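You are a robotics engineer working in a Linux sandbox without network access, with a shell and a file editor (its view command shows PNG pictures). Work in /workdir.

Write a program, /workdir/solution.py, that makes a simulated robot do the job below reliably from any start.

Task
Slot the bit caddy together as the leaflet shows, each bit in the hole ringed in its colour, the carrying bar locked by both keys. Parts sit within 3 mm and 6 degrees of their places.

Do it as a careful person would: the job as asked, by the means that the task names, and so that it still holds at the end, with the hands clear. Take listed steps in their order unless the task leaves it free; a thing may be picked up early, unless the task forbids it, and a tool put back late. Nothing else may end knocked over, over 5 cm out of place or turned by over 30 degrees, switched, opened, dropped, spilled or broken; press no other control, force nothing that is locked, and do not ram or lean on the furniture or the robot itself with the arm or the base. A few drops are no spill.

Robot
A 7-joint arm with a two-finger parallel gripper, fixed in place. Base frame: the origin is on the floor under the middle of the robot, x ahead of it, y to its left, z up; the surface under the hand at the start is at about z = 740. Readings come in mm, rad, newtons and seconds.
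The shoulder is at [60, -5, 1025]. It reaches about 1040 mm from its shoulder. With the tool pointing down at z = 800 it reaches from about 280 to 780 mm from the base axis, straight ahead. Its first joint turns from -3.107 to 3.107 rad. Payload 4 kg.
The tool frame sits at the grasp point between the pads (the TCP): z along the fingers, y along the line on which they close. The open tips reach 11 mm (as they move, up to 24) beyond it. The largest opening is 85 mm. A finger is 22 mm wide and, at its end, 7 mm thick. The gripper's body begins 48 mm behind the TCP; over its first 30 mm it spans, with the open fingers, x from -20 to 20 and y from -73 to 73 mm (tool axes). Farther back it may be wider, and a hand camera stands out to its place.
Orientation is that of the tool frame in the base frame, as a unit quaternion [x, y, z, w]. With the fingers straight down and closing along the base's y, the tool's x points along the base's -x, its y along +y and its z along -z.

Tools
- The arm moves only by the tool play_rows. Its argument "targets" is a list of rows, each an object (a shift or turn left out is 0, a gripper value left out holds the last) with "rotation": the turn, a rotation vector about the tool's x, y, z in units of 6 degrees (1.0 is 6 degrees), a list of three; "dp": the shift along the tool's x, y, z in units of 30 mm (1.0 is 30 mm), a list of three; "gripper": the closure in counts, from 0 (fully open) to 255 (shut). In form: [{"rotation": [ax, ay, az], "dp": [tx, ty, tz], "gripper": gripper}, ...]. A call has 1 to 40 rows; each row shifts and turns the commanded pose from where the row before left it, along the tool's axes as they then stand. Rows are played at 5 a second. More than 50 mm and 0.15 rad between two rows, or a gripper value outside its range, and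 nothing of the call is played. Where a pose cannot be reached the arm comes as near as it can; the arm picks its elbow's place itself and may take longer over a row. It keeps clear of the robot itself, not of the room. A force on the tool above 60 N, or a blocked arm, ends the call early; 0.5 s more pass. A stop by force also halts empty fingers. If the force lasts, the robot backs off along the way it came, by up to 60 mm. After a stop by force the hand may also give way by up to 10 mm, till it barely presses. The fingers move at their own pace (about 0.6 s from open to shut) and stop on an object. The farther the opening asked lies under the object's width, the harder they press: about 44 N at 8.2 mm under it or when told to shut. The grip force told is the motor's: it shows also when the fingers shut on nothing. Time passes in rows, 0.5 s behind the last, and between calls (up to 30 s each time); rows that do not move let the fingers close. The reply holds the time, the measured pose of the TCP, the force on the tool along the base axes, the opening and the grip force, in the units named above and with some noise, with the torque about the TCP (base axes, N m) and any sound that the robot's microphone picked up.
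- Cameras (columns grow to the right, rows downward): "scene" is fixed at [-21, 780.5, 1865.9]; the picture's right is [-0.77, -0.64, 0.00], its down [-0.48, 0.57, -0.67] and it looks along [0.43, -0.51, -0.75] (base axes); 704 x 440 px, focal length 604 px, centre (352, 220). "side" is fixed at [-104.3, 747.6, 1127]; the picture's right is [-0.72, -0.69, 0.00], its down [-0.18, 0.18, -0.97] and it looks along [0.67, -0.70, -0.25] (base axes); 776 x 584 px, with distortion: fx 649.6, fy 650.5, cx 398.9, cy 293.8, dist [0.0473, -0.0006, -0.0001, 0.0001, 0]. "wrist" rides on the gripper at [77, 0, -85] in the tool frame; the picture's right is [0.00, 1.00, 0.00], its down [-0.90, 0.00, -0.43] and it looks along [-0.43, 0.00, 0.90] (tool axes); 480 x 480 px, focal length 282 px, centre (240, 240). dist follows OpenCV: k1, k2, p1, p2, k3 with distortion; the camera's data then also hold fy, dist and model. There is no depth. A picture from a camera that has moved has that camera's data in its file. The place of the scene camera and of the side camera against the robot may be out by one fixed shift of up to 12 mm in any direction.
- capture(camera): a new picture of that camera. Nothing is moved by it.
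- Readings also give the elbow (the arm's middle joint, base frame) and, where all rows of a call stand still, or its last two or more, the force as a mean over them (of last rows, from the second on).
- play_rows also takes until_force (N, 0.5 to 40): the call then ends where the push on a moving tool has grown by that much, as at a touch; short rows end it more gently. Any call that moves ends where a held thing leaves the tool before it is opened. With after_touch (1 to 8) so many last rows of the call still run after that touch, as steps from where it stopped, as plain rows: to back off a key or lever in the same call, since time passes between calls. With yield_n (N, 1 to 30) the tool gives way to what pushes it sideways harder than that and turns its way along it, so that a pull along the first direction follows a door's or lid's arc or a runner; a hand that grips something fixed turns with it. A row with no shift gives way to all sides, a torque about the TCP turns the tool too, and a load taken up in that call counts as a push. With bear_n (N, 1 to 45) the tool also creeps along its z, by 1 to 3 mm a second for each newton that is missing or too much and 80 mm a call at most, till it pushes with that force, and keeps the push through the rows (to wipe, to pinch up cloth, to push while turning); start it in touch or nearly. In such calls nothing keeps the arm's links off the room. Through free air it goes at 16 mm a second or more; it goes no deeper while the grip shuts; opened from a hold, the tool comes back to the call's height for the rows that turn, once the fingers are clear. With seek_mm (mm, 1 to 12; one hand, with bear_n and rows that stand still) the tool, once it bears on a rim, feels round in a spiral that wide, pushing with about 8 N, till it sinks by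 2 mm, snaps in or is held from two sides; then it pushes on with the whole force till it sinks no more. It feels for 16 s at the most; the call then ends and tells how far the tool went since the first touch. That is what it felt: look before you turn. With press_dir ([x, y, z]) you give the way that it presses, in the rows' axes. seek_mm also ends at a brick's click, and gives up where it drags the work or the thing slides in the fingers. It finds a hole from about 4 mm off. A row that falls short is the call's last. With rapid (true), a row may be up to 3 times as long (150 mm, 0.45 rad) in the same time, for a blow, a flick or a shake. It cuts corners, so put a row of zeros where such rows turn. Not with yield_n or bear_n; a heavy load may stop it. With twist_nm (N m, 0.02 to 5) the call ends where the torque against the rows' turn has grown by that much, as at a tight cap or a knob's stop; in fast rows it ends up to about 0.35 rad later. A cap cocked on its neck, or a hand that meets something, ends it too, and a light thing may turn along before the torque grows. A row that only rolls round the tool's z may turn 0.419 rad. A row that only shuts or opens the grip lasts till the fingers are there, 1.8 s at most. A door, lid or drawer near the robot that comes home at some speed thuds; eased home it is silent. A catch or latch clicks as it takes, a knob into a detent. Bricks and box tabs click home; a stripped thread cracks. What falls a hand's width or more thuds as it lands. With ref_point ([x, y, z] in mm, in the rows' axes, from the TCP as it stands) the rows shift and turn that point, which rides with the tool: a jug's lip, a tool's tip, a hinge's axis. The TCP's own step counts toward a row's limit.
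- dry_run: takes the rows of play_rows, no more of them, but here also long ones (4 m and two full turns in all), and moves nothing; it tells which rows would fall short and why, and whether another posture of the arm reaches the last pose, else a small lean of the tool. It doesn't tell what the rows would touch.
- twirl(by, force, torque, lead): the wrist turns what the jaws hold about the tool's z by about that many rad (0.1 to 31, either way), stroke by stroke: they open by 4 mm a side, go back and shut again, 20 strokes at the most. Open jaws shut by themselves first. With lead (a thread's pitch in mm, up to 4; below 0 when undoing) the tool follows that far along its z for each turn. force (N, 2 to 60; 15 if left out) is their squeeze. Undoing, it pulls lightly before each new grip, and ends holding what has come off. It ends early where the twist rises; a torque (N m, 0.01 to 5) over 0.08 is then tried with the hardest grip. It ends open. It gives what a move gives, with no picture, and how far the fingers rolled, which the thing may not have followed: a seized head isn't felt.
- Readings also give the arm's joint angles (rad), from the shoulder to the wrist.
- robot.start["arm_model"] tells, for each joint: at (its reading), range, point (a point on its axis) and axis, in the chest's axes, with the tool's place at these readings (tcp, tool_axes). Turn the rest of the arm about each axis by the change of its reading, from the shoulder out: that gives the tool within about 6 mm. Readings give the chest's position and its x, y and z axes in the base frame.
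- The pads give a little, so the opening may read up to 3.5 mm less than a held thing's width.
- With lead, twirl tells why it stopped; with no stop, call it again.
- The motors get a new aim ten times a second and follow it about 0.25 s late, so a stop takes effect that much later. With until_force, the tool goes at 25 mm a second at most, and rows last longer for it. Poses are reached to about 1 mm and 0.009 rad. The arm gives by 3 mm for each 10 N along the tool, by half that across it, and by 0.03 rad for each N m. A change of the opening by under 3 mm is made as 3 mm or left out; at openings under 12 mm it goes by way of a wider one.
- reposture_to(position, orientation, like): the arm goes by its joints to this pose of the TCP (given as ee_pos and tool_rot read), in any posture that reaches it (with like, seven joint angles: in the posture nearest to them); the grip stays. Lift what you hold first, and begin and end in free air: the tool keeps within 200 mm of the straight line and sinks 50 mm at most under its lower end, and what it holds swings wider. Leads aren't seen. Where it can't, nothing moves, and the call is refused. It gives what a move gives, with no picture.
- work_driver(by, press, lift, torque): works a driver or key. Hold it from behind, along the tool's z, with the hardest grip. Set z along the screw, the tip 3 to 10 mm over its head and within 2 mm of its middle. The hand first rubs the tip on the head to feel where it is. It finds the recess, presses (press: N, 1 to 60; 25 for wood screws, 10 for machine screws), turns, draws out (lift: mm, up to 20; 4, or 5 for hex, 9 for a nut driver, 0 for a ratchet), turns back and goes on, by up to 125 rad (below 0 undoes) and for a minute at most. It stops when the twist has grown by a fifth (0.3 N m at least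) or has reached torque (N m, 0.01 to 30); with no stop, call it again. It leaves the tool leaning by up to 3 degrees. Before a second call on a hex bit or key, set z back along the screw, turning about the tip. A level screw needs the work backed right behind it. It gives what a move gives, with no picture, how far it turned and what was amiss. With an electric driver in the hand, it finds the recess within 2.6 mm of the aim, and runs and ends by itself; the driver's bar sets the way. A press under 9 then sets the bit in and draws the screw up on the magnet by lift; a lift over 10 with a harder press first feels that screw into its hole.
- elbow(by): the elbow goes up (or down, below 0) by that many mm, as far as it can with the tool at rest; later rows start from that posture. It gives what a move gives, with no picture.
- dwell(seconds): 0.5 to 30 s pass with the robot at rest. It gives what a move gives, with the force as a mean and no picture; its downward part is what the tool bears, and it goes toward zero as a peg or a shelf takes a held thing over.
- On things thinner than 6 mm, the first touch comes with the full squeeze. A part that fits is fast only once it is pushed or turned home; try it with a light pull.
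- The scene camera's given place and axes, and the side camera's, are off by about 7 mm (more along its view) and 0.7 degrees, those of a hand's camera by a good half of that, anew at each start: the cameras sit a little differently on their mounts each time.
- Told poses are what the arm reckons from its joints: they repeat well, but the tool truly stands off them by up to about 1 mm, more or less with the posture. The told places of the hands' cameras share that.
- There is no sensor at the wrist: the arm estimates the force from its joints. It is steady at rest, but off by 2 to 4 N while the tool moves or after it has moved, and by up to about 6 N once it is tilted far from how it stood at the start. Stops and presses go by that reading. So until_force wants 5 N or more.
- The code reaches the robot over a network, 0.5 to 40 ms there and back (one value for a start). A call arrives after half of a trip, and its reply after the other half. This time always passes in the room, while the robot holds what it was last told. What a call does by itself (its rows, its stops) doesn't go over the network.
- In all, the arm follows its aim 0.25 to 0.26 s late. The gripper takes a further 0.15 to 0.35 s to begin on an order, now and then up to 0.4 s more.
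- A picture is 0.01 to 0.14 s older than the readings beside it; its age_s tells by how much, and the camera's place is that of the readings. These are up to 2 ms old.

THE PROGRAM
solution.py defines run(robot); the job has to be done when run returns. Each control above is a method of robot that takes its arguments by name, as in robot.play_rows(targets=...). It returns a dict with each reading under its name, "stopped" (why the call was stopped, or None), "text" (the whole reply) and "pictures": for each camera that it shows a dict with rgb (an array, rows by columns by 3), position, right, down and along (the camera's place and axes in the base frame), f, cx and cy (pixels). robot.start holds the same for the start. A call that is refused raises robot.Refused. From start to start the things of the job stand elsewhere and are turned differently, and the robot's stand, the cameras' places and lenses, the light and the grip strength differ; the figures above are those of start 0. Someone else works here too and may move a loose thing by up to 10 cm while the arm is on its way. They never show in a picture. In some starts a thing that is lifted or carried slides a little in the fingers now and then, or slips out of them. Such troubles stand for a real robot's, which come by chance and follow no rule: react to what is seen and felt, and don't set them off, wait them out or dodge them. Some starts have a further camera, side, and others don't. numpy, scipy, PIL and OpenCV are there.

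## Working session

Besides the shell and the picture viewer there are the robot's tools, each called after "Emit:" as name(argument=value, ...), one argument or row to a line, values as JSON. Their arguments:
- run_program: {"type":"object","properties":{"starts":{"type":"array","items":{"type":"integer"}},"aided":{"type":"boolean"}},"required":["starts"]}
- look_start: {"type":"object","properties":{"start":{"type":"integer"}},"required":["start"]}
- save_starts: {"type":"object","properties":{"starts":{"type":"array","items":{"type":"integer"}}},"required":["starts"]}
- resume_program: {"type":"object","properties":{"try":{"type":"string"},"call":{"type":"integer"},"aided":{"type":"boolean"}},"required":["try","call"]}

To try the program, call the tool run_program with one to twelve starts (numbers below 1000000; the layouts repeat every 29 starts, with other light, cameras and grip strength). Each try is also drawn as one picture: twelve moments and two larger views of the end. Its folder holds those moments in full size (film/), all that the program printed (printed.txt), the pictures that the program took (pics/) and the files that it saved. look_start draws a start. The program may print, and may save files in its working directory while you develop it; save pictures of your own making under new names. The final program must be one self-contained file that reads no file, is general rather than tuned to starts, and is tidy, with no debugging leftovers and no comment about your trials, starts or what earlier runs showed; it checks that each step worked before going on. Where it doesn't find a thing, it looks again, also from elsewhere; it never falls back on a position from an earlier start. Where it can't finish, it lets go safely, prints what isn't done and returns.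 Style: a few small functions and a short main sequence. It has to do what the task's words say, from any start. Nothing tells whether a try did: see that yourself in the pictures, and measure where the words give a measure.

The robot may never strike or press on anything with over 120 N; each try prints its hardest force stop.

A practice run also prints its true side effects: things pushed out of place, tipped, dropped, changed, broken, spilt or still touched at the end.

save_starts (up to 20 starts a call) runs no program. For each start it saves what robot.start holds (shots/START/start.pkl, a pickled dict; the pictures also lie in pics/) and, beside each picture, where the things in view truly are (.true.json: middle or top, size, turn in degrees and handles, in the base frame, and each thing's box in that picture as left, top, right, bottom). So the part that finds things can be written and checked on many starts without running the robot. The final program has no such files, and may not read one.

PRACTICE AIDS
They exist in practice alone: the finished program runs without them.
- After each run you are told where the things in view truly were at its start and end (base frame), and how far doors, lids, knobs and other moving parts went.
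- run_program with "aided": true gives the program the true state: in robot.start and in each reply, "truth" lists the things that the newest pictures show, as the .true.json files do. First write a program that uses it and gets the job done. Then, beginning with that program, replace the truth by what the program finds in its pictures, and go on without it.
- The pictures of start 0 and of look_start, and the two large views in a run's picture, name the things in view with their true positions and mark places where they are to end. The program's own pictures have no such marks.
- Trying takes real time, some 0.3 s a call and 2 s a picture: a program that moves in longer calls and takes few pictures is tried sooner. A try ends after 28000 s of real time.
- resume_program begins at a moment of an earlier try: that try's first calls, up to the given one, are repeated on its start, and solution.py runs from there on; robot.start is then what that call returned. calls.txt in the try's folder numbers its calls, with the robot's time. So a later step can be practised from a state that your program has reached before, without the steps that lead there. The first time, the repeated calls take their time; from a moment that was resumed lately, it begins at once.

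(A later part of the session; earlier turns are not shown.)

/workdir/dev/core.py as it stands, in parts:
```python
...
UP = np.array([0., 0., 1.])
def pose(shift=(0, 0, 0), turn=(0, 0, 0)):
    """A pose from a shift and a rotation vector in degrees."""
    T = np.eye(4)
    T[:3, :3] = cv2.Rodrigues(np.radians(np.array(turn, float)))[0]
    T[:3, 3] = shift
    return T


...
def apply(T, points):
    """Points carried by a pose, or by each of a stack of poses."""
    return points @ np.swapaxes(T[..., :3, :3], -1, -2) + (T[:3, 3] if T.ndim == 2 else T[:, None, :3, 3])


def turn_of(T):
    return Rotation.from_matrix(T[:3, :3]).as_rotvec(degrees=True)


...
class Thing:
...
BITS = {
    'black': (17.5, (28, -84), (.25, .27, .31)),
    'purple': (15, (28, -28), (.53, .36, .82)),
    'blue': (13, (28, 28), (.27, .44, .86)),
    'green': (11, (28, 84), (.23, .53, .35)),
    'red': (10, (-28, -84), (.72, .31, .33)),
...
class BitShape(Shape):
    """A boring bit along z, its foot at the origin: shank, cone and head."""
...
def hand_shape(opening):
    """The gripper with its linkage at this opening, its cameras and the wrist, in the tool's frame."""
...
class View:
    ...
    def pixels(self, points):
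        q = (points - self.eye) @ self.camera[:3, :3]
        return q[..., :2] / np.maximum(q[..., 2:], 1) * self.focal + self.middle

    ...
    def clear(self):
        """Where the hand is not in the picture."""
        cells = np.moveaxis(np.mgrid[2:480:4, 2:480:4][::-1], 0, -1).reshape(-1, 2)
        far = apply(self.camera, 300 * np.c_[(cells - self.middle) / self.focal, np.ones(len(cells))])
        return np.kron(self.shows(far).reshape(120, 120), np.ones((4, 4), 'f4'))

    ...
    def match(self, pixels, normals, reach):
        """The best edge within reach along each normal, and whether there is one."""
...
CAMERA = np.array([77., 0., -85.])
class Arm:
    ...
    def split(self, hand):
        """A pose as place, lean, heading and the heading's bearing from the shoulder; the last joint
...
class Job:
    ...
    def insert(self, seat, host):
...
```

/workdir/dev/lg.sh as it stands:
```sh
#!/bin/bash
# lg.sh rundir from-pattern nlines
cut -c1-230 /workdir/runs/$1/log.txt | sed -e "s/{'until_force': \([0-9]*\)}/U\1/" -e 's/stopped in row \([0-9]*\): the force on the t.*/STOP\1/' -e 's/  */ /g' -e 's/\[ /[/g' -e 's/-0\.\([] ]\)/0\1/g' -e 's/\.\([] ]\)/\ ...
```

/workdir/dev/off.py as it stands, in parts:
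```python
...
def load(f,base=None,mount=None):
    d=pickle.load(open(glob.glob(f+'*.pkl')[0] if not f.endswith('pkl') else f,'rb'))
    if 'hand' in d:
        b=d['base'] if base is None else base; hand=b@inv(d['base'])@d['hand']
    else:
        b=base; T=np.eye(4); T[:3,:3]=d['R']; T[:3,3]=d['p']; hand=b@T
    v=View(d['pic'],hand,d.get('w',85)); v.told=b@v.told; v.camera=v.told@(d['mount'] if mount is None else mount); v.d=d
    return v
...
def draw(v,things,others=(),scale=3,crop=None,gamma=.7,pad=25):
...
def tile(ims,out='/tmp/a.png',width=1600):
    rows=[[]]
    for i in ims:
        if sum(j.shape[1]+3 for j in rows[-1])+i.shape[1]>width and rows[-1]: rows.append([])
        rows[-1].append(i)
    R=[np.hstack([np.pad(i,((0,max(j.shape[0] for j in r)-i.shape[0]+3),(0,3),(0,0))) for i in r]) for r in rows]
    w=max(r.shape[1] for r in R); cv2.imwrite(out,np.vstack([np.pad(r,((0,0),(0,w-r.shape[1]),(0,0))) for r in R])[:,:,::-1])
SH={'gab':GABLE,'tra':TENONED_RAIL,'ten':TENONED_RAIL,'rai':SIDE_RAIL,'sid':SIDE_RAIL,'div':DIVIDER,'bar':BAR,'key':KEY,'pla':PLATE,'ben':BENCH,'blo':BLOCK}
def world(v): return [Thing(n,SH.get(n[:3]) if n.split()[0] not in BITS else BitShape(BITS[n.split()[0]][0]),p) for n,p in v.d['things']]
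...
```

```bash
cd /workdir && rm -f /tmp/a.png; python - <<'E'
import cv2,glob,numpy as np
ims=[]
for s in (186,205):
    f=sorted(glob.glob(f'runs/011_start{s}/pics/*.png')); print(f[:5])
    ims.append(cv2.imread([x for x in f if 'wrist' in x][1 if '000' in f[0] else 0]))
cv2.imwrite('/tmp/a.png',np.hstack(ims))
E
```

```text
['runs/011_start186/pics/000_scene.png', 'runs/011_start186/pics/000_side.png', 'runs/011_start186/pics/000_wrist.png', 'runs/011_start186/pics/004_wrist.png', 'runs/011_start186/pics/007_wrist.png']
['runs/011_start205/pics/000_scene.png', 'runs/011_start205/pics/000_side.png', 'runs/011_start205/pics/000_wrist.png', 'runs/011_start205/pics/004_wrist.png', 'runs/011_start205/pics/007_wrist.png']
```

View /tmp/a.png

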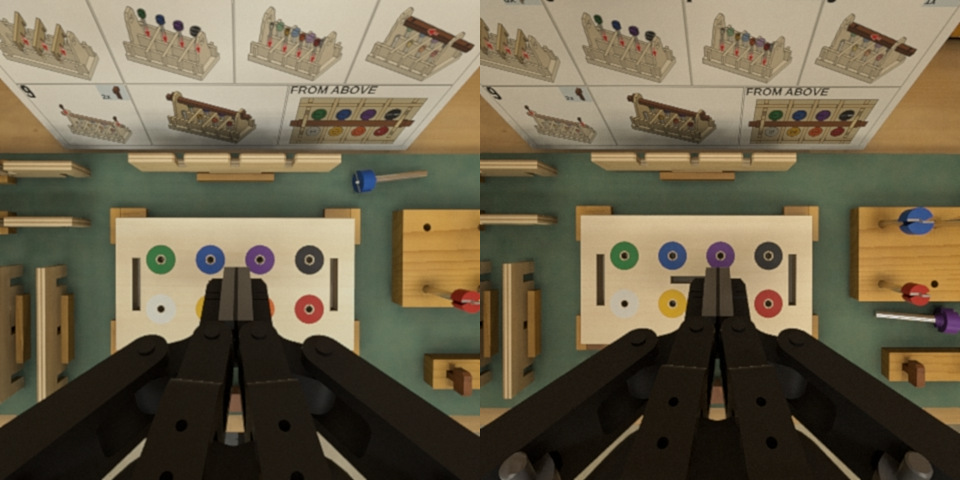

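```bash
cd /workdir && ls runs/011_start135/film; cat runs/011_start135/printed.txt | tail; cat > dev/tr.sh <<'E'
#!/bin/bash
# tr.sh run  : lines before each TROUBLE
/workdir/dev/lg.sh $1 . 100000 | grep -v -E "T NEW|T held| look " | grep -B${2:-6} "TROUBLE" | cut -c1-150
E
chmod +x dev/tr.sh; dev/tr.sh 011_start71 7; echo; dev/tr.sh 011_start198 7 | head -9; python - <<'E'
import sys; sys.path.insert(0,'/workdir/dev')
from off import *
for f in ('011_start168/v003_cal','011_start168/v006_survey'):
    v=load('/workdir/runs/'+f+'.pkl')
    for w in (0,20,40,60,85):
        v.hand.shape=hand_shape(w); v.__dict__.pop('clear',None); print(w,v.clear.mean().round(2),end='; ')
E
```

```text
00_0s.png
01_8s.png
02_14s.png
03_22s.png
04_29s.png
05_34s.png
06_34s.png
07_41s.png
08_48s.png
09_74s.png
10_81s.png
11_85s.png
 144.6 n17 [144.1 -122.4 83.9] e[-0.5 0 -0.8][-0.1 0.2 -0.2] F[1 1 1] w34.0 q[-0.1 1.3 1.8] 
 146.4 n6 [95.3 -122.2 84.3] e[0.7 0.2 -0.4][-0.1 -0.1 -0.1] F[2 1 0] w34.0 
 measured blue 0.61 [126.16 -242.5 -19.57 -55.66 -75 -82.81]
 plan 2.3 w 26 [-15.62 0 89.02] [0.87 0 -0.5 ] src [124 -156 7 -23 -1 92 -18] dst [65 -202 65 -60 0 -90 -24] 24
 149.3 n5 [123 -139.2 47.7] e[0 -0.8 -0.3][0.2 0 0.2] F[1 0 -1] w34.0 
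 measured blue 0.59 [126.22 -242.65 -19.4 -65.58 63.58 73.35]
 152.4 n11 [127.6 -150.5 19.1] e[3.9 5.6 12.8][-0.3 -1 0.4] F[1 0 -1] w34.0 U8 STOP11
TROUBLE blue the fingers met something at the blue

 145.4 n6 [4.6 -494.3 75.2] e[0.6 0.1 -0.4][0 0.1 -0.2] F[-1 -1 1] w21.8 
 measured green 0.62 [67.37 -430.68 6.46 22.03 -101.51 -4.32]
 plan 17.1 w 14 [32.54 -5 80 ] [-1 0 0] src [-14 -457 17 17 -11 -79 -34] dst [-88 -416 20 -5 3 -30 -34] 0
 159.2 n7 [-22.2 -470.9 58 ] e[0.4 -0.1 -0.7][0 0.3 0 ] F[-1 -2 1] w21.8 
 measured green 0.62 [68.17 -431.7 5.48 21.37 -100.72 -4.97]
 162.3 n11 [-13.9 -457.3 16.5] e[-0.3 0.2 -0.4][-0.1 0 0.1] F[0 -1 1] w21.8 U8 
 163.8 n2 [-13.2 -458.3 18.1] e[0.4 -0.8 1.2][-0.1 -0.2 0.1] F[0 -2 4] w0.0 
TROUBLE green the fingers missed the green
--
0 0.69; 20 0.69; 40 0.71; 60 0.73; 85 0.78; 0 0.69; 20 0.69; 40 0.7; 60 0.73; 85 0.78; 
```

```bash
cd /workdir && for s in 71 61 94 104 137 168 170 198 218; do echo -n "$s: "; dev/lg.sh 011_start$s . 100000 | awk '/=====/{if(n)printf "%s:%d%s ", substr(n,1,3),k,l; n=$2;k=0;l=""} / U7 /{k++} /^ left/{l="("$2")"} /TROUBLE/{l="!"} END{printf "%s:%d%s\n",n,k,l}'; done
```

```text
71: gre:1(-0.2) blu:0(0) blu:0! bla:0(0) bla:1(1.1) gab:1(0.7) gab:1(0.0) ten:1(-0.1) sid:8(-0.0) sid:1(-0.6) div:1(-0.6) div:1(-0.8) div:1(-0.3) bla:1(-0.9) pur:1(-0.2) gre:2(2.2) red:1(-0.0) ora:1(0.9) yel:1(-0.2) whi:1(-0.8) bar:2(-0.4) key:1(-0.7) key:1(-0.2)
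61: pur:1(-0.6) blu:14! gre:0(0) gre:0! bla:0(0) bla:1(0.4) gab:1(0.5) gab:0! gab:0! ten:4(0.4) sid:1(15.3) sid:1(0.1) div:1(0.4) div:1(-0.0) div:1(1.0) bla:4(0.3) pur:1(0.1) red:1(0.6) ora:1(0.1) yel:1(-0.2) whi:1(0.6) bar:2(-0.5) key:1(-3.6) key:14!
94: pur:1(1.1) bla:0(0) bla:1(0.6) gre:0! gre:0! gab:1(0.2) gab:1(-0.4) ten:2(0.5) sid:13(0.4) sid:14! div:1(-0.1) div:1(0.3) div:5(-0.2) bla:4(-0.6) pur:1(-0.5) blu:3(1.5) red:1(-0.7) ora:1(0.1) yel:1(-0.0) whi:1(0.1) bar:2(0.2) key:1(-0.8) key:1(-0.4)
104: pur:14! blu:0(0) blu:1(-0.0) gre:0(0) gre:0! bla:0(0) bla:1(-0.4) gab:0! gab:1(0.2) gab:0! gab:0! ten:1(0.1) sid:1(2.3) sid:1(3.6) div:1(-0.6) div:1(0.9) div:1(0.8) bla:1(-0.7) blu:1(-0.2) red:1(-0.4) ora:1(-1.8) yel:1(4.8) whi:1(0.5) bar:2(33.1) key:0! key:0!
137: pur:1(-1.7) gre:3(1.1) blu:0(0) blu:1(0.1) gab:1(1.3) gab:1(-0.1) ten:1(0.7) sid:1(1.1) sid:1(0.2) div:1(-0.2) div:1(-0.8) div:1(-0.9) black:14(=)
168: pur:1(-0.5) gre:1(0.9) blu:0(0) blu:1(0.5) gab:1(0.5) gab:1(1.0) ten:1(-0.5) sid:7(-0.1) sid:2(0.2) div:1(-0.5) div:1(-0.6) div:1(-0.7) bla:1(-0.7) pur:1(-0.3) blu:1(-0.9) gre:1(-0.6) red:1(-0.7) ora:1(-0.1) yel:1(-0.4) whi:1(-1.0) bar:2(0.0) key:1(-1.1) key:1(-1.0)
170: pur:10(0.8) bla:1(-1.0) blu:0(0) blu:0! gre:1(-1.2) gab:1(0.1) gab:3(0.5) ten:8(-0.3) sid:12(-0.7) sid:2(9.8) div:1(-1.1) div:1(-0.7) div:1(-0.2) bla:1(-0.1) pur:1(0.3) gre:5(-0.5) red:1(-0.5) ora:1(0.3) yel:1(-1.1) whi:1(-0.2) bar:2(0.4) key:2(-1.4) key:12(-0.4)
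198: pur:1(-0.7) blu:1(0.8) gre:0! gre:0! gab:1(0.6) gab:1(0.4) ten:4(0.1) sid:2(-1.1) sid:1(-0.4) div:3(0.7) div:1(-0.6) div:1(1.3) bla:11(-0.6) pur:1(-0.2) blu:1(-0.3) red:1(-0.5) ora:1(-0.3) yel:1(-0.4) whi:1(-0.1) bar:2(0.5) key:2(0.0) key:1(-0.2)
218: pur:1(0.2) blu:0(0) blu:14! gre:1(1.6) gab:1(1.2) gab:0! gab:0! tenoned:0!
```

```bash
cd /workdir && cat > dev/held.py <<'E'
import sys; sys.path.insert(0,'/workdir/dev')
from off import *
import re
def centre(t): return (t.shape.corners.min(0)+t.shape.corners.max(0))/2
for D in sys.argv[1:]:
    line=D.split('start')[1]+':'
    for f in sorted(glob.glob(D+'/v*.pkl')):
        d=pickle.load(open(f,'rb'))
        if not d['held'] or not d['truth']: continue
        n,ih=d['held']
        if n in('bar','key'): continue
        sh=BitShape(BITS[n][0]) if n in BITS else SH[n[:3]]; c=apply(d['hand']@ih,centre(Thing(n,sh)))
        L=[(apply(d['base'],np.array(t['centre'],float)),t) for t in d['truth'] if (n if n in BITS else n.split()[-1]) in t['name']]
        if not L: continue
        p,t=min(L,key=lambda x:norm(x[0]-c)); e=(p-c)@d['hand'][:3,:3]; tilt=np.degrees(np.arccos((d['hand']@ih)[2,2]))
        if norm(e)>2.6 or abs(t['tilt']-tilt)>1.6: line+=f" {f.split('/')[-1][1:8]}{e.round().astype(int).tolist()}t{t['tilt']-tilt:.0f}".replace(', ',',')
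    print(line)
E
python dev/held.py runs/011_start{71,61,94,104,137,168,170,198,218}
```

```text
71:
61: 018_pur[1,2,-2]t-0 039_bla[1,0,-2]t2 040_bla[1,1,-1]t2 074_sid[1,0,6]t-0
94: 023_bla[-1,0,-3]t1 065_sid[-1,0,17]t-0 066_sid[-2,0,16]t1 067_sid[-2,0,16]t-0 096_pur[-1,-1,-1]t2
104: 017_pur[1,-1,0]t7 018_pur[1,-1,0]t8 019_pur[1,0,-4]t13 023_blu[4,0,-3]t-0 024_blu[3,1,-3]t0 035_gre[2,0,-5]t2 036_gre[2,0,-4]t2 045_bla[2,1,-4]t3 046_bla[1,0,-4]t3 091_sid[-1,0,3]t-0 109_div[1,0,1]t3 132_ora[2,1,-2]t-1 133_ora[3,1,-3]t1 138_yel[0,0,4]t-1 139_yel[0,0,5]t1
137: 024_gre[2,-2,-2]t2 090_bla[1,-1,0]t2 091_bla[1,-1,0]t2
168:
170: 023_bla[2,0,-2]t1 024_bla[1,0,-2]t-0 030_blu[0,0,-1]t2 040_gre[2,0,-2]t0 041_gre[2,0,-1]t-0 077_div[-2,1,-2]t2 095_bla[0,1,-1]t2
198: 087_bla[-1,1,0]t-2 088_bla[-1,0,-1]t2
218: 029_blu[0,0,-5]t6 030_blu[0,0,-4]t5 031_blu[-1,0,-4]t5
```

```bash
cd /workdir && cat > dev/pk.sh <<'E'
#!/bin/bash
# pk.sh run nth-section : peck positions
/workdir/dev/lg.sh $1 . 100000 | awk -v want="$2" -v nth="${3:-1}" '/=====/{on=0; if($2==want){c++; if(c==nth) on=1}} on&&/plan|host|in hand|left|done|TROUBLE/{print substr($0,1,130)} on&&/ U7 /{match($0,/\[[^]]*\]/); printf "%s",substr($0,RSTART,RLENGTH)}'
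E
chmod +x dev/pk.sh; dev/pk.sh 011_start94 side 1; dev/pk.sh 011_start94 side 2;  dev/pk.sh 011_start71 side 1; dev/pk.sh 011_start170 side 1; dev/pk.sh 011_start137 black 1; dev/pk.sh 011_start198 black 1
```

```text
 plan 0.6 w 9 [0 0 43] [0.17 0 -0.98] src [70 310 19 10 0 90 21] dst [-56 0 43 -10 0 -90 -15] 20
 plan 0.6 w 9 [0 0 43] [0.17 0 -0.98] src [69 310 19 10 0 90 21] dst [-56 0 43 -10 0 -90 -15] 20
 in hand 0.86 [0.39 0 0.05 0 -0.3 0 ]
 host 1.0 [-0.18 -0.78 0 0 0 0.1 ]
 in hand 0.7 [0.09 0 0.07 0 0.33 0 ]
[-56 0.5 61.6][-55.8 0.3 61.8][-55.8 0 61.4][-55.9 -1.1 62.9][-56.3 0 62 ][-56.5 -1.2 62.7][-55.3 -1.7 62.7][-56.6 -0.9 62.9][-55.6 -1.4 63 ][-55.4 -1.3 63 ][-56.3 -0.2 61.9][-55.5 -0.5 62.4][-56.5 0.6 57.6] left 0.4
 done 0.9 [0.75 -0.22 -0.15 0.05 0.08 -0.23]
 plan 0.6 w 9 [0 0 43] [0.17 0 -0.98] src [130 310 19 10 0 90 19] dst [56 0 43 -10 0 -90 -12] 20
 plan 0.6 w 9 [0 0 43] [0.17 0 -0.98] src [129 310 19 10 0 90 19] dst [56 0 43 -10 0 -90 -12] 20
 in hand 0.36 [0.2 0 -0.1 0 -0.11 0 ]
 host 0.98 [-0.46 -0.7 0 0 0 0.02]
 in hand 0.42 [-0.27 0 0.11 0 -0.19 0 ]
[56.5 1.1 59.9][56.5 0.6 60.7][56.5 0.7 60.3][56.3 0.4 60.9][56.2 0.6 60.1][56.7 0.7 60.5][56.5 0.9 60 ][55.7 1.1 59.2][55.6 1.1 59.7][56.4 0.7 60.1][56.2 0.8 59.2][55.5 0.4 60.5][56 0.5 60.3][55.8 0.8 59.5]TROUBLE side rail the side rail does not go in
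 plan 0.7 w 9 [0 0 43] [0.17 0 -0.98] src [70 310 19 10 0 90 22] dst [-56 0 43 -10 0 -90 -7] 20
 plan 0.7 w 9 [0 0 43] [0.17 0 -0.98] src [70 310 19 10 0 90 22] dst [-56 0 43 -10 0 -90 -7] 20
 in hand 0.37 [0.2 0 0.24 0 0.29 0 ]
 host 0.99 [-0.23 -0.29 0 0 0 0.06]
 in hand 0.44 [0.19 0 -0.17 0 -0.1 0 ]
[-55.7 0 60 ][-55.6 0.4 59.8][-55.5 0.3 60.2][-55.7 0 60.2][-55.4 0.3 59.8][-55.4 0.1 59.9][-55.3 -1.7 61.7][-56 0.3 59.1] left -0.0
 done 0.94 [1.37 -0.43 -1.26 0.27 -0.12 -0.06]
 plan 0.6 w 9 [0 0 43] [0.17 0 -0.98] src [70 310 19 10 0 90 18] dst [-56 0 43 -10 0 -90 -13] 20
 plan 0.6 w 9 [0 0 43] [0 0 -1] src [70 310 18 0 0 90 18] dst [-56 0 43 0 0 -90 -13] 20
 in hand 0.43 [-0.15 0 -0.53 0 -0.28 0 ]
 host 1.0 [-0.28 -0.04 0 0 0 0.03]
 in hand 0.37 [0.46 0 0.2 0 0.15 0 ]
[-56.2 -0.1 61.5][-56.6 -0.4 60.7][-56.4 1.6 62 ][-56.3 0.9 62 ][-55.9 -0.5 61.5][-56.1 0.5 62 ][-56.4 -0.8 60.5][-56.4 0.7 62 ][-55.9 -0.1 61.6][-56.8 -0.9 60.4][-55.5 -0.5 61.1][-55.7 -1.4 58.7] left -0.7
 done 0.93 [-1.4 1.08 -0.22 -0.08 -0.01 -0.02]
 plan 0.8 w 35.0 [0 0 95.28] [0 0 -1] src [65 -341 71 0 0 -30 -27] dst [28 -84 75 0 0 75 -5] 20
 plan 0.6 w 35.0 [0 0 95.28] [0 0 -1] src [64 -341 71 -1 0 -60 -27] dst [28 -84 75 0 0 75 -5] 20
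 in hand 0.78 [-0.42 0 -0.15 0 -0.2 0 ]
 host 0.96 [-0.35 -0.04 0 0 0 0.03]
 in hand 0.54 [0.13 0 0.24 0 -0.07 0 ]
[28.1 -82.8 94.4][28.3 -83.1 94.7][27.7 -84 94.5][27.7 -83.6 94.4][29 -83.8 94.6][27.6 -83.1 94.7][27.3 -83.5 94.6][28.6 -84.1 94.5][26.9 -84.5 94.5][28.2 -84.4 94.5][27.1 -82.9 94.4][27.9 -82.3 94.4][28.8 -82.2 94.7][27.2 -83.9 94.5]TROUBLE black the black does not go in
 goal = job.insert(plan.seat._replace(pose=inv(host.pose) @ plan.seat.pose), host)
 left = self.press_in(goal, seat.way, seat.depth)
 plan 0.3 w 35.0 [0 0 95.28] [0 0 -1] src [64 -340 71 0 0 -15 -20] dst [28 -84 75 0 0 75 6] 20
 plan 0.3 w 35.0 [0 0 95.28] [0 0 -1] src [63 -340 71 -1 -2 -45 -20] dst [28 -84 75 0 0 75 6] 20
 in hand 0.68 [0.16 0 -0.02 0 -0.23 0 ]
 host 0.98 [-0.07 0.01 0 0 0 -0.02]
 in hand 0.57 [-0.28 0 -0.32 0 -0.15 0 ]
[27.6 -84.4 93.8][28.2 -83.7 94 ][28.1 -84.3 93.8][27.1 -83.5 93.8][27.7 -85 94 ][27.2 -83.9 93.7][28.5 -84.3 93.7][27.6 -84.4 93.7][28.6 -84.3 93.8][27.7 -84.5 93.9][27.4 -82.4 88.4] left -0.6
 done 0.99 [0 -0.56 -0.24 0.14 0 0 ]
```

```bash
cd /workdir && export OMP_NUM_THREADS=1 && cat >> dev/off.py <<'E'
def get(s,n,run='011'):
    f=glob.glob(f'/workdir/runs/{run}_start{s}/v{n:03d}*.pkl')[0]; v=load(f); W=world(v); t=None
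    if v.d['held']:
        T=v.hand.pose@v.d['held'][1]; t=min([w for w in W if w.name==v.d['held'][0]],key=lambda w:norm((w.pose-T)[:3,3])); t.pose=T
    return v,t,W
E
rm -f /tmp/a.png; cat > /tmp/c.py <<'E'
import sys; sys.path.insert(0,'/workdir/dev')
from off import *
ims=[]
for s,n in ((137,90),(137,91),(198,87),(198,88),(104,132),(104,133),(104,138),(104,139),(218,29),(218,30),(104,17),(104,18),(61,24),(61,25)):
    v,t,W=get(s,n)
    if t is None: continue
    c=v.pixels(apply(t.pose,40*UP)); crop=(c[0]-38,c[1]-85,c[0]+38,c[1]+85)
    ims.append(draw(v,[t],W,scale=2.8,crop=tuple(np.clip(crop,0,480))))
tile(ims,width=1600)
D=[]
for f in sorted(glob.glob('/workdir/runs/011_start168/v*.pkl'))[5:60]:
    v=load(f); D.append(norm(v.told[:3,3]-apply(v.hand.pose,CAMERA)))
print(np.round(np.percentile(D,[10,50,90,100]),2))
E
python /tmp/c.py
```

```text
[0.52 0.74 0.98 1.25]
```

View /tmp/a.png

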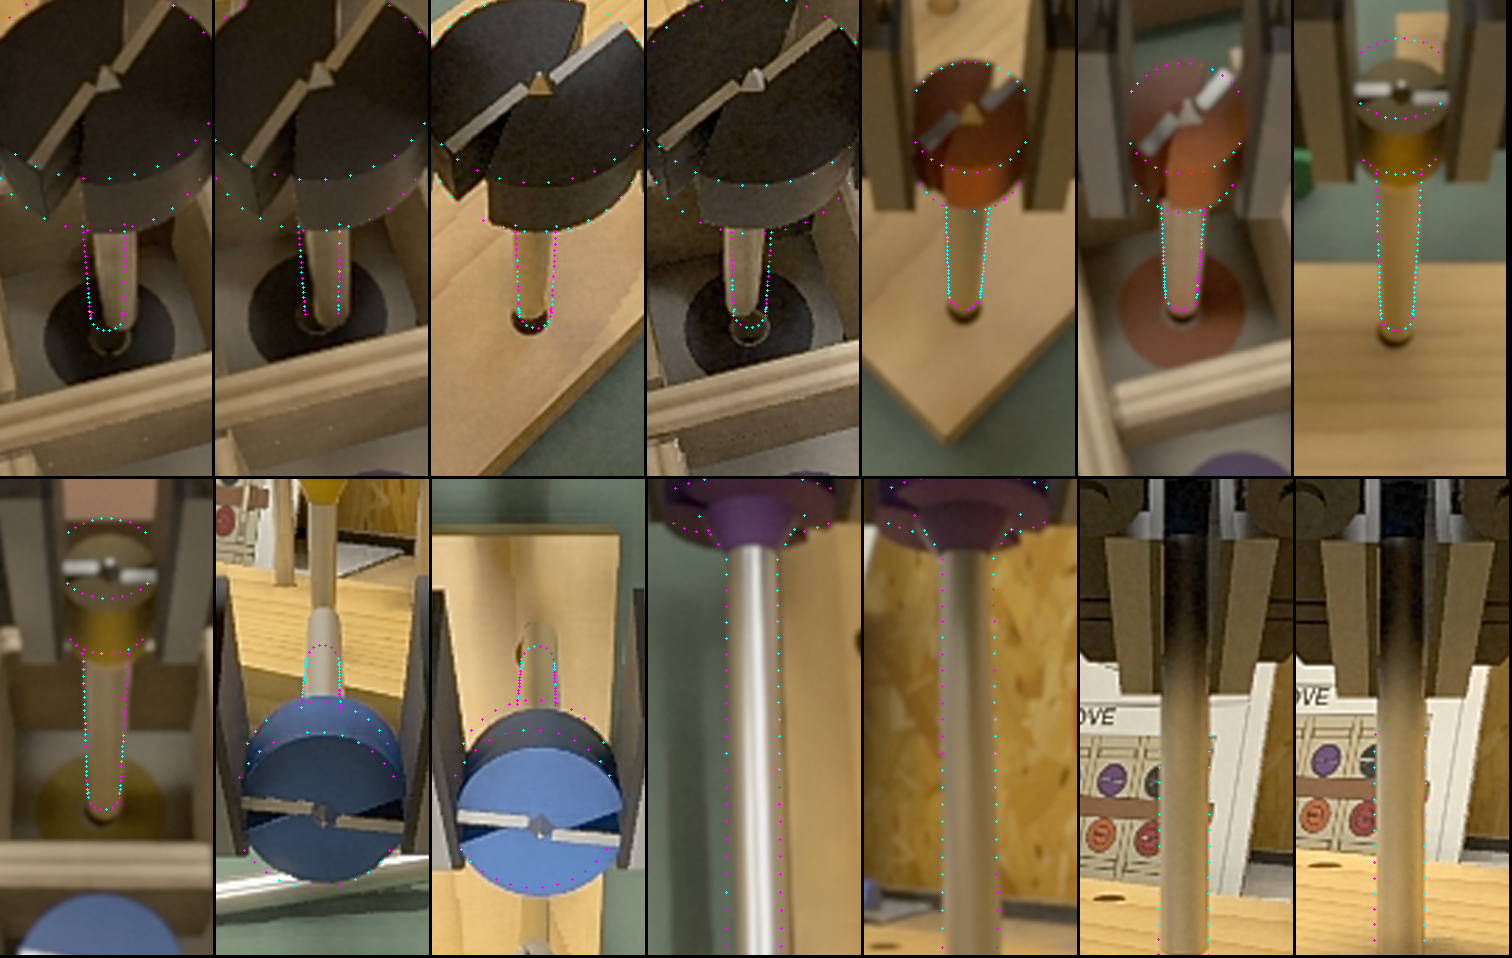

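```bash
cd /workdir && sec(){ dev/lg.sh $1 . 100000 | awk -v want="$2" -v nth="${3:-1}" '/=====/{on=0; if($2==want){c++; if(c==nth) on=1}} on' | grep -v -E "plan|measured|in hand|host|T NEW" | awk '/w(8|9|1[0-9]|2[0-9]|3[0-9]|0)\.[0-9] *$/&&/ n2 /{f=1} f' | sed -E 's/ e\[[^]]*\]\[[^]]*\]//; s/ q\[.*//' | head -${4:-16} | tr '\n' '|' | cut -c1-1300; echo; echo; }; sec 011_start61 side 1 22; sec 011_start94 side 2 14; sec 011_start170 side 2 26;  sec 011_start104 side 2 20; sec 011_start104 yellow 1 18; python - <<'E'
import sys; sys.path.insert(0,'/workdir/dev')
from off import *
D=[]
for f in sorted(glob.glob('/workdir/runs/011_start168/v*.pkl'))[5:]:
    v=load(f); D.append(inv(v.hand.pose)@v.told)
E=np.array([np.r_[d[:3,3],turn_of(inv(D[0])@d)] for d in D]); print(E.mean(0).round(2),E.std(0).round(2))
E
```

```text
 381.3 n2 [71.1 308.8 20.3] F[-1 0 0] w8.8 | 382.6 n4 [70.8 309.1 52.4] F[-1 0 -3] w8.8 | T held long side rail [1.4 0.2 24.6] 0| look v073_side| T held long side rail [1.4 0.2 24.6] 0| 391.2 n35 [-55.1 0.1 77.9] F[-2 0 -2] w8.8| T held long side rail [1.1 -0.3 30.1] 0| look v074_side| T held long side rail [1.1 -0.3 30.1] 0| 392.2 n1 [-55.2 0.5 69.6] F[-2 1 1] w9.2 | T held long side rail [0.7 -1 29.8] 0| 394.1 n7 [-54.5 1.9 60.9] F[-3 2 3] w9.2 U7 | T held long side rail [1.3 -1 30.1] 4| 395.5 n7 [-54.8 1.8 59.4] F[-3 0 0] w9.2 U12 STOP4| T held long side rail [2.1 -0.6 29.6] 4| left 15.3| 397.5 n2 [-54.9 0.1 58.4] F[0 0 -1] w20.4 | 398.6 n3 [-55.5 0.8 104 ] F[0 -2 -3] w20.4 | look v075_side| done 0.92 [-0.84 1.31 -0.59 -0.28 0 -0.68]|


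 350.8 n2 [129.6 310.2 18.4] F[0 1 -1] w9.3 | 352.1 n4 [129.4 309.9 51.2] F[0 1 -3] w8.7 | T held long side rail [-4.8 -0.3 38.5] 0| look v065_side| T held long side rail [-4.8 -0.3 38.5] 0| 360.6 n38 [56.1 0.7 73.9] F[-1 2 -2] w8.7| T held long side rail [-5.8 0.5 38 ] 1| look v066_side| T held long side rail [-5.8 0.5 38 ] 1| 361.6 n1 [56.6 0.6 66.8] F[-1 4 -1] w8.7 | T held long side rail [-5.1 0.3 38 ] 1| 363.5 n7 [56.5 1.1 59.9] F[-1 4 2] w8.7 U7 | T held long side rail [-6.3 0.4 37.9] 0| 364.2 n1 [56.1 0.6 65.6] F[-1 3 -4] w8.7 |


 458.4 n2 [129.4 309.6 18.3] F[1 -1 1] w9.2 | 459.8 n4 [129.9 309.4 50.9] F[-1 1 -1] w9.2 | T held long side rail [-4.7 0 22 ] 0| look v070_side| T held long side rail [-3.7 0 22.2] 0| 468.3 n38 [57.3 0.4 74.4] F[-1 1 0] w9.2| T held long side rail [-4.2 0.1 21.6] 0| look v071_side| T held long side rail [-3.2 0.1 21.8] 0| 469.3 n1 [57.2 0.3 66.2] F[-1 1 1] w9.2 | T held long side rail [-3.2 0 21.6] 0| 471.0 n6 [56.9 -0.3 60.7] F[-2 1 6] w9.2 U7 | T held long side rail [-3.9 -0.3 22 ] 0| 471.8 n1 [56.8 -0.5 66.4] F[0 0 0] w9.2 | T held long side rail [-4 -0.4 21.6] 0| 473.5 n6 [57 -0.5 58.6] F[-3 -1 3] w8.8 U7 | T held long side rail [-4 -0.3 21.8] 1| 475.3 n7 [56.6 0.7 52.3] F[0 1 1] w8.8 U12 STOP6| T held long side rail [-3.8 0.4 21.6] 4| left 9.8| 476.7 n2 [56.9 -0.2 52.2] F[1 2 1] w20.4 | 477.8 n3 [56.8 8 96.8] F[1 0 -2] w20.4 | look v072_side| done 0.81 [-1.79 0.62 1.45 -0.06 -0.22 0.1 ]|


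 467.1 n2 [130.3 309.9 19.6] F[-1 1 0] w8.7 | 468.4 n4 [130.2 310.1 52.2] F[-2 -2 -1] w8.7 | T held long side rail [-4.2 -0.5 22.1] 0| look v090_side| T held long side rail [-4.2 -0.5 22.1] 0| 476.9 n38 [55.4 0.1 75.7] F[-1 0 1] w8.7| T held long side rail [-4.5 0 25.6] 0| look v091_side| T held long side rail [-4.5 0 25.6] 0| 477.9 n1 [55.1 1 66.9] F[-1 0 -1] w8.7 | T held long side rail [-4.4 0.4 25.8] 0| 479.6 n6 [56.1 0.4 57.8] F[0 0 2] w8.7 U7 | T held long side rail [-3.6 0 25.9] 0| 481.5 n7 [56.4 0.1 46.6] F[-2 0 11] w9.3 U12 | T held long side rail [-3.8 0.4 25.6] 0| left 3.6| 483.2 n2 [56.3 0.1 46.6] F[-1 0 0] w20.4 | 484.4 n3 [55.2 7.9 83.4] F[-2 1 0] w20.4 | look v092_side| done 0.93 [-0.74 -0.85 -0.45 0.13 -0.01 -0.27]|


 679.7 n2 [-3.3 -341.3 73.1] F[-1 0 -1] w14.7 | 681.0 n4 [-3.1 -340.4 105.7] F[-1 0 0] w14.7 | T held yellow boring bit [0 -0.1 57 ] 0| look v138_yellow| T held yellow boring bit [0 -0.1 57 ] 0| 686.9 n25 [-27.7 28.6 108.4] F[-1 -1 -2] w14.7| T held yellow boring bit [-0.1 0.5 57.7] 1| look v139_yellow| T held yellow boring bit [-0.1 0.5 57.7] 1| 687.9 n1 [-28.6 28.4 99.7] F[-2 -1 -1] w14.7 | T held yellow boring bit [0.1 1 57 ] 1| 689.6 n6 [-28.7 28.1 91.5] F[0 0 0] w14.7 U7 | T held yellow boring bit [0.2 0.6 57.8] 1| 691.8 n7 [-27.4 28 81.4] F[-1 0 -1] w14.7 U12 STOP7| T held yellow boring bit [-0.4 -0.2 57.7] 0| left 4.8| 693.1 n2 [-28.1 28.6 81.3] F[-1 0 0] w26.7 | 694.2 n3 [-28.9 28.5 126.3] F[-1 0 -2] w26.7 |


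[ 76.81   0.37 -85.24   0.1   -0.06   0.04] [0.42 0.34 0.25 0.07 0.06 0.05]
```

```bash
cd /workdir && sec(){ dev/lg.sh $1 . 100000 | awk -v want="$2" -v nth="${3:-1}" '/=====/{on=0; if($2==want){c++; if(c==nth) on=1}} on' | grep -v -E "in hand|host|look" | awk '/ U8/{f=1} f||/plan/' | sed -E 's/ e\[[^]]*\]\[[^]]*\]//; s/ q\[.*//; s/ boring bit//' | tail -n +2| head -${4:-16} | tr '\n' '|' | cut -c1-1100; echo; echo; }; sec 011_start61 green 1 22; sec 011_start104 green 1 22; sec 011_start170 blue 1 22; sec 011_start168 blue 1 22; sec 011_start71 blue 1 22
```

```text
 plan 18.3 w 14 [32.54 -5 80 ] [-1 0 0] src [-58 -331 13 4 -27 -4 -38] dst [-114 -200 18 -3 -16 -31 -29] 0| 198.1 n11 [-57.5 -331.6 12.4] F[-1 0 0] w22.1 U8 | 199.4 n2 [-57.5 -331.6 12.5] F[-1 0 1] w13.9 | 200.8 n4 [-57.9 -330.8 44.4] F[0 -2 -4] w13.9 | T held green [4.7 36.9 30.5] 85| T held green [4.7 36.9 30.5] 85| 203.4 n10 [-113.9 -200 29.2] F[0 1 0] w13.9| T held green [4.3 36.9 30.2] 86| T held green [4.3 36.9 30.2] 86| 205.0 n10 [-113.3 -200 28.5] F[0 0 -2] w13.9 U5 STOP4| T held green [4.3 37.1 28.4] 88| left 0| 206.5 n2 [-113.4 -200 28.5] F[0 0 -1] w22.1 | T NEW green [-153 -220 -17] 21.0 83| 207.6 n3 [-126.4 -197.7 70.9] F[-1 0 -2] w22.1 | T NEW green [-299 -157 -747] 45.0 51| done 0.35 [-0.27 0.23 1.11 -0.06 -0.03 0 ]|


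 plan 17.4 w 14 [32.54 -5 80 ] [-1 0 0] src [-55 -419 10 15 -27 10 -47] dst [-74 -364 20 3 -5 -60 -45] 0| 246.0 n12 [-54.5 -418.7 10.2] F[-2 -1 0] w21.6 U8 | 247.3 n2 [-54.4 -418.7 10.2] F[-2 -1 0] w14.1 | 248.6 n4 [-54.7 -418.3 42.4] F[-2 2 -1] w14.1 | T held green [6.7 36.9 27.4] 82| T held green [6.7 36.9 27.4] 82| 252.0 n14 [-74.2 -364.2 31 ] F[-1 0 -2] w14.1| T held green [6.5 36.7 27.8] 86| T held green [6.5 36.7 27.8] 86| 254.8 n10 [-73.3 -363.4 16.7] F[-3 0 0] w14.1 U5 | T held green [6.7 36.7 27.7] 86| left 0| 256.1 n2 [-73.4 -363.6 16.8] F[-3 0 0] w21.9 | T NEW green [-96 -393 -15] -119.0 84| 257.2 n3 [-77.9 -365.5 62.2] F[-2 1 1] w21.9 | done 0.37 [-0.42 1.29 -0.52 -0.06 -0.04 0 ]|


 plan 20.4 w 14 [33.44 -5 80 ] [-1 0 0] src [106 -240 23 -8 -3 -5 -28] dst [-102 -375 23 -6 4 -30 -48] 0| 222.3 n11 [106.5 -240.3 22.1] F[1 0 0] w22.0 U8 | 223.7 n2 [106.5 -240.2 22.5] F[1 0 0] w14.0 | 225.0 n4 [106.5 -239.8 54.7] F[0 0 -2] w14.0 | T held blue [-5.6 -36.2 32.2] 83| T held blue [-5.6 -36.2 32.2] 83| 229.3 n18 [-100.9 -375.5 34.7] F[2 1 0] w14.0| T held blue [-6 -36.6 30.9] 85| T held blue [-6 -36.7 31.9] 85| 231.2 n10 [-101.4 -376 31.8] F[1 0 0] w14.4 U5 STOP5| T held blue [-5.6 -37 29 ] 88| left 0| 232.5 n2 [-100.6 -375.3 32 ] F[0 -1 1] w21.2 | T NEW blue [-65 -346 -15] 165.0 83| 233.6 n3 [-98 -370.8 76.7] F[1 1 0] w21.2 | done 0.48 [0.86 1.01 -0.05 -0.04 0.02 0 ]|


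 plan 17.4 w 14 [33.44 0 80 ] [-1 0 0] src [105 -223 22 -1 1 15 -29] dst [-122 -411 23 -4 6 -60 -55] 0| 169.0 n10 [104.4 -222.3 20.6] F[0 -1 0] w21.2 U8 | 170.4 n2 [104.5 -222.3 20.9] F[0 -1 0] w14.1 | 171.7 n4 [105.3 -221.8 53.5] F[0 0 -1] w14.1 | T held blue [0.2 -37.2 31.2] 91| T held blue [0.2 -37.2 31.2] 91| 176.4 n20 [-123 -412.3 34.4] F[0 -1 -1] w14.1| T held blue [0.6 -36.4 31.7] 83| T held blue [-0.3 -36.9 31.6] 83| 179.0 n9 [-122.5 -412.4 21.4] F[0 -1 3] w14.1 U5 | T held blue [1 -36.7 31.8] 84| left 0| 180.2 n2 [-122.4 -412.4 20.4] F[0 -2 -1] w22.1 | T NEW blue [-94 -397 -15] -58.0 83| 181.3 n3 [-117.2 -408.5 65.2] F[0 0 -1] w22.1 | done 0.92 [-1.76 -1.39 0.79 0.44 -0.25 0 ]|


 plan 17.8 w 14 [33.44 5 80 ] [-1 0 0] src [109 -162 22 6 -6 -15 -19] dst [116 -167 23 7 -15 -1 -19] 0| 129.2 n11 [109.2 -161.7 21.1] F[1 0 1] w21.8 U8 | 130.6 n2 [108.9 -161.6 21.9] F[0 0 2] w13.9 | 131.9 n4 [108.5 -162.3 53.8] F[1 0 -3] w13.9 | T held blue [-4.9 36.6 33.6] 83| T held blue [-4.9 36.6 33.6] 83| 134.1 n8 [116.6 -167.7 35.1] F[0 1 0] w13.9 | T held blue [-5.1 36.1 33.4] 83| T held blue [-5.1 36.1 33.4] 83| 136.8 n10 [116.2 -167.2 23.8] F[0 1 1] w13.9 U5 | T held blue [-4.8 36.7 34.1] 83| left 0| 138.0 n2 [115.2 -166.7 20.8] F[2 0 -2] w22.1 | T NEW blue [133 -201 -14] 172.0 83| 139.5 n4 [103.6 -172.3 63.9] F[1 0 -2] w22.1 | done 0.63 [-1.28 2.19 -1.58 -0.28 -0.13 0 ]|
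```

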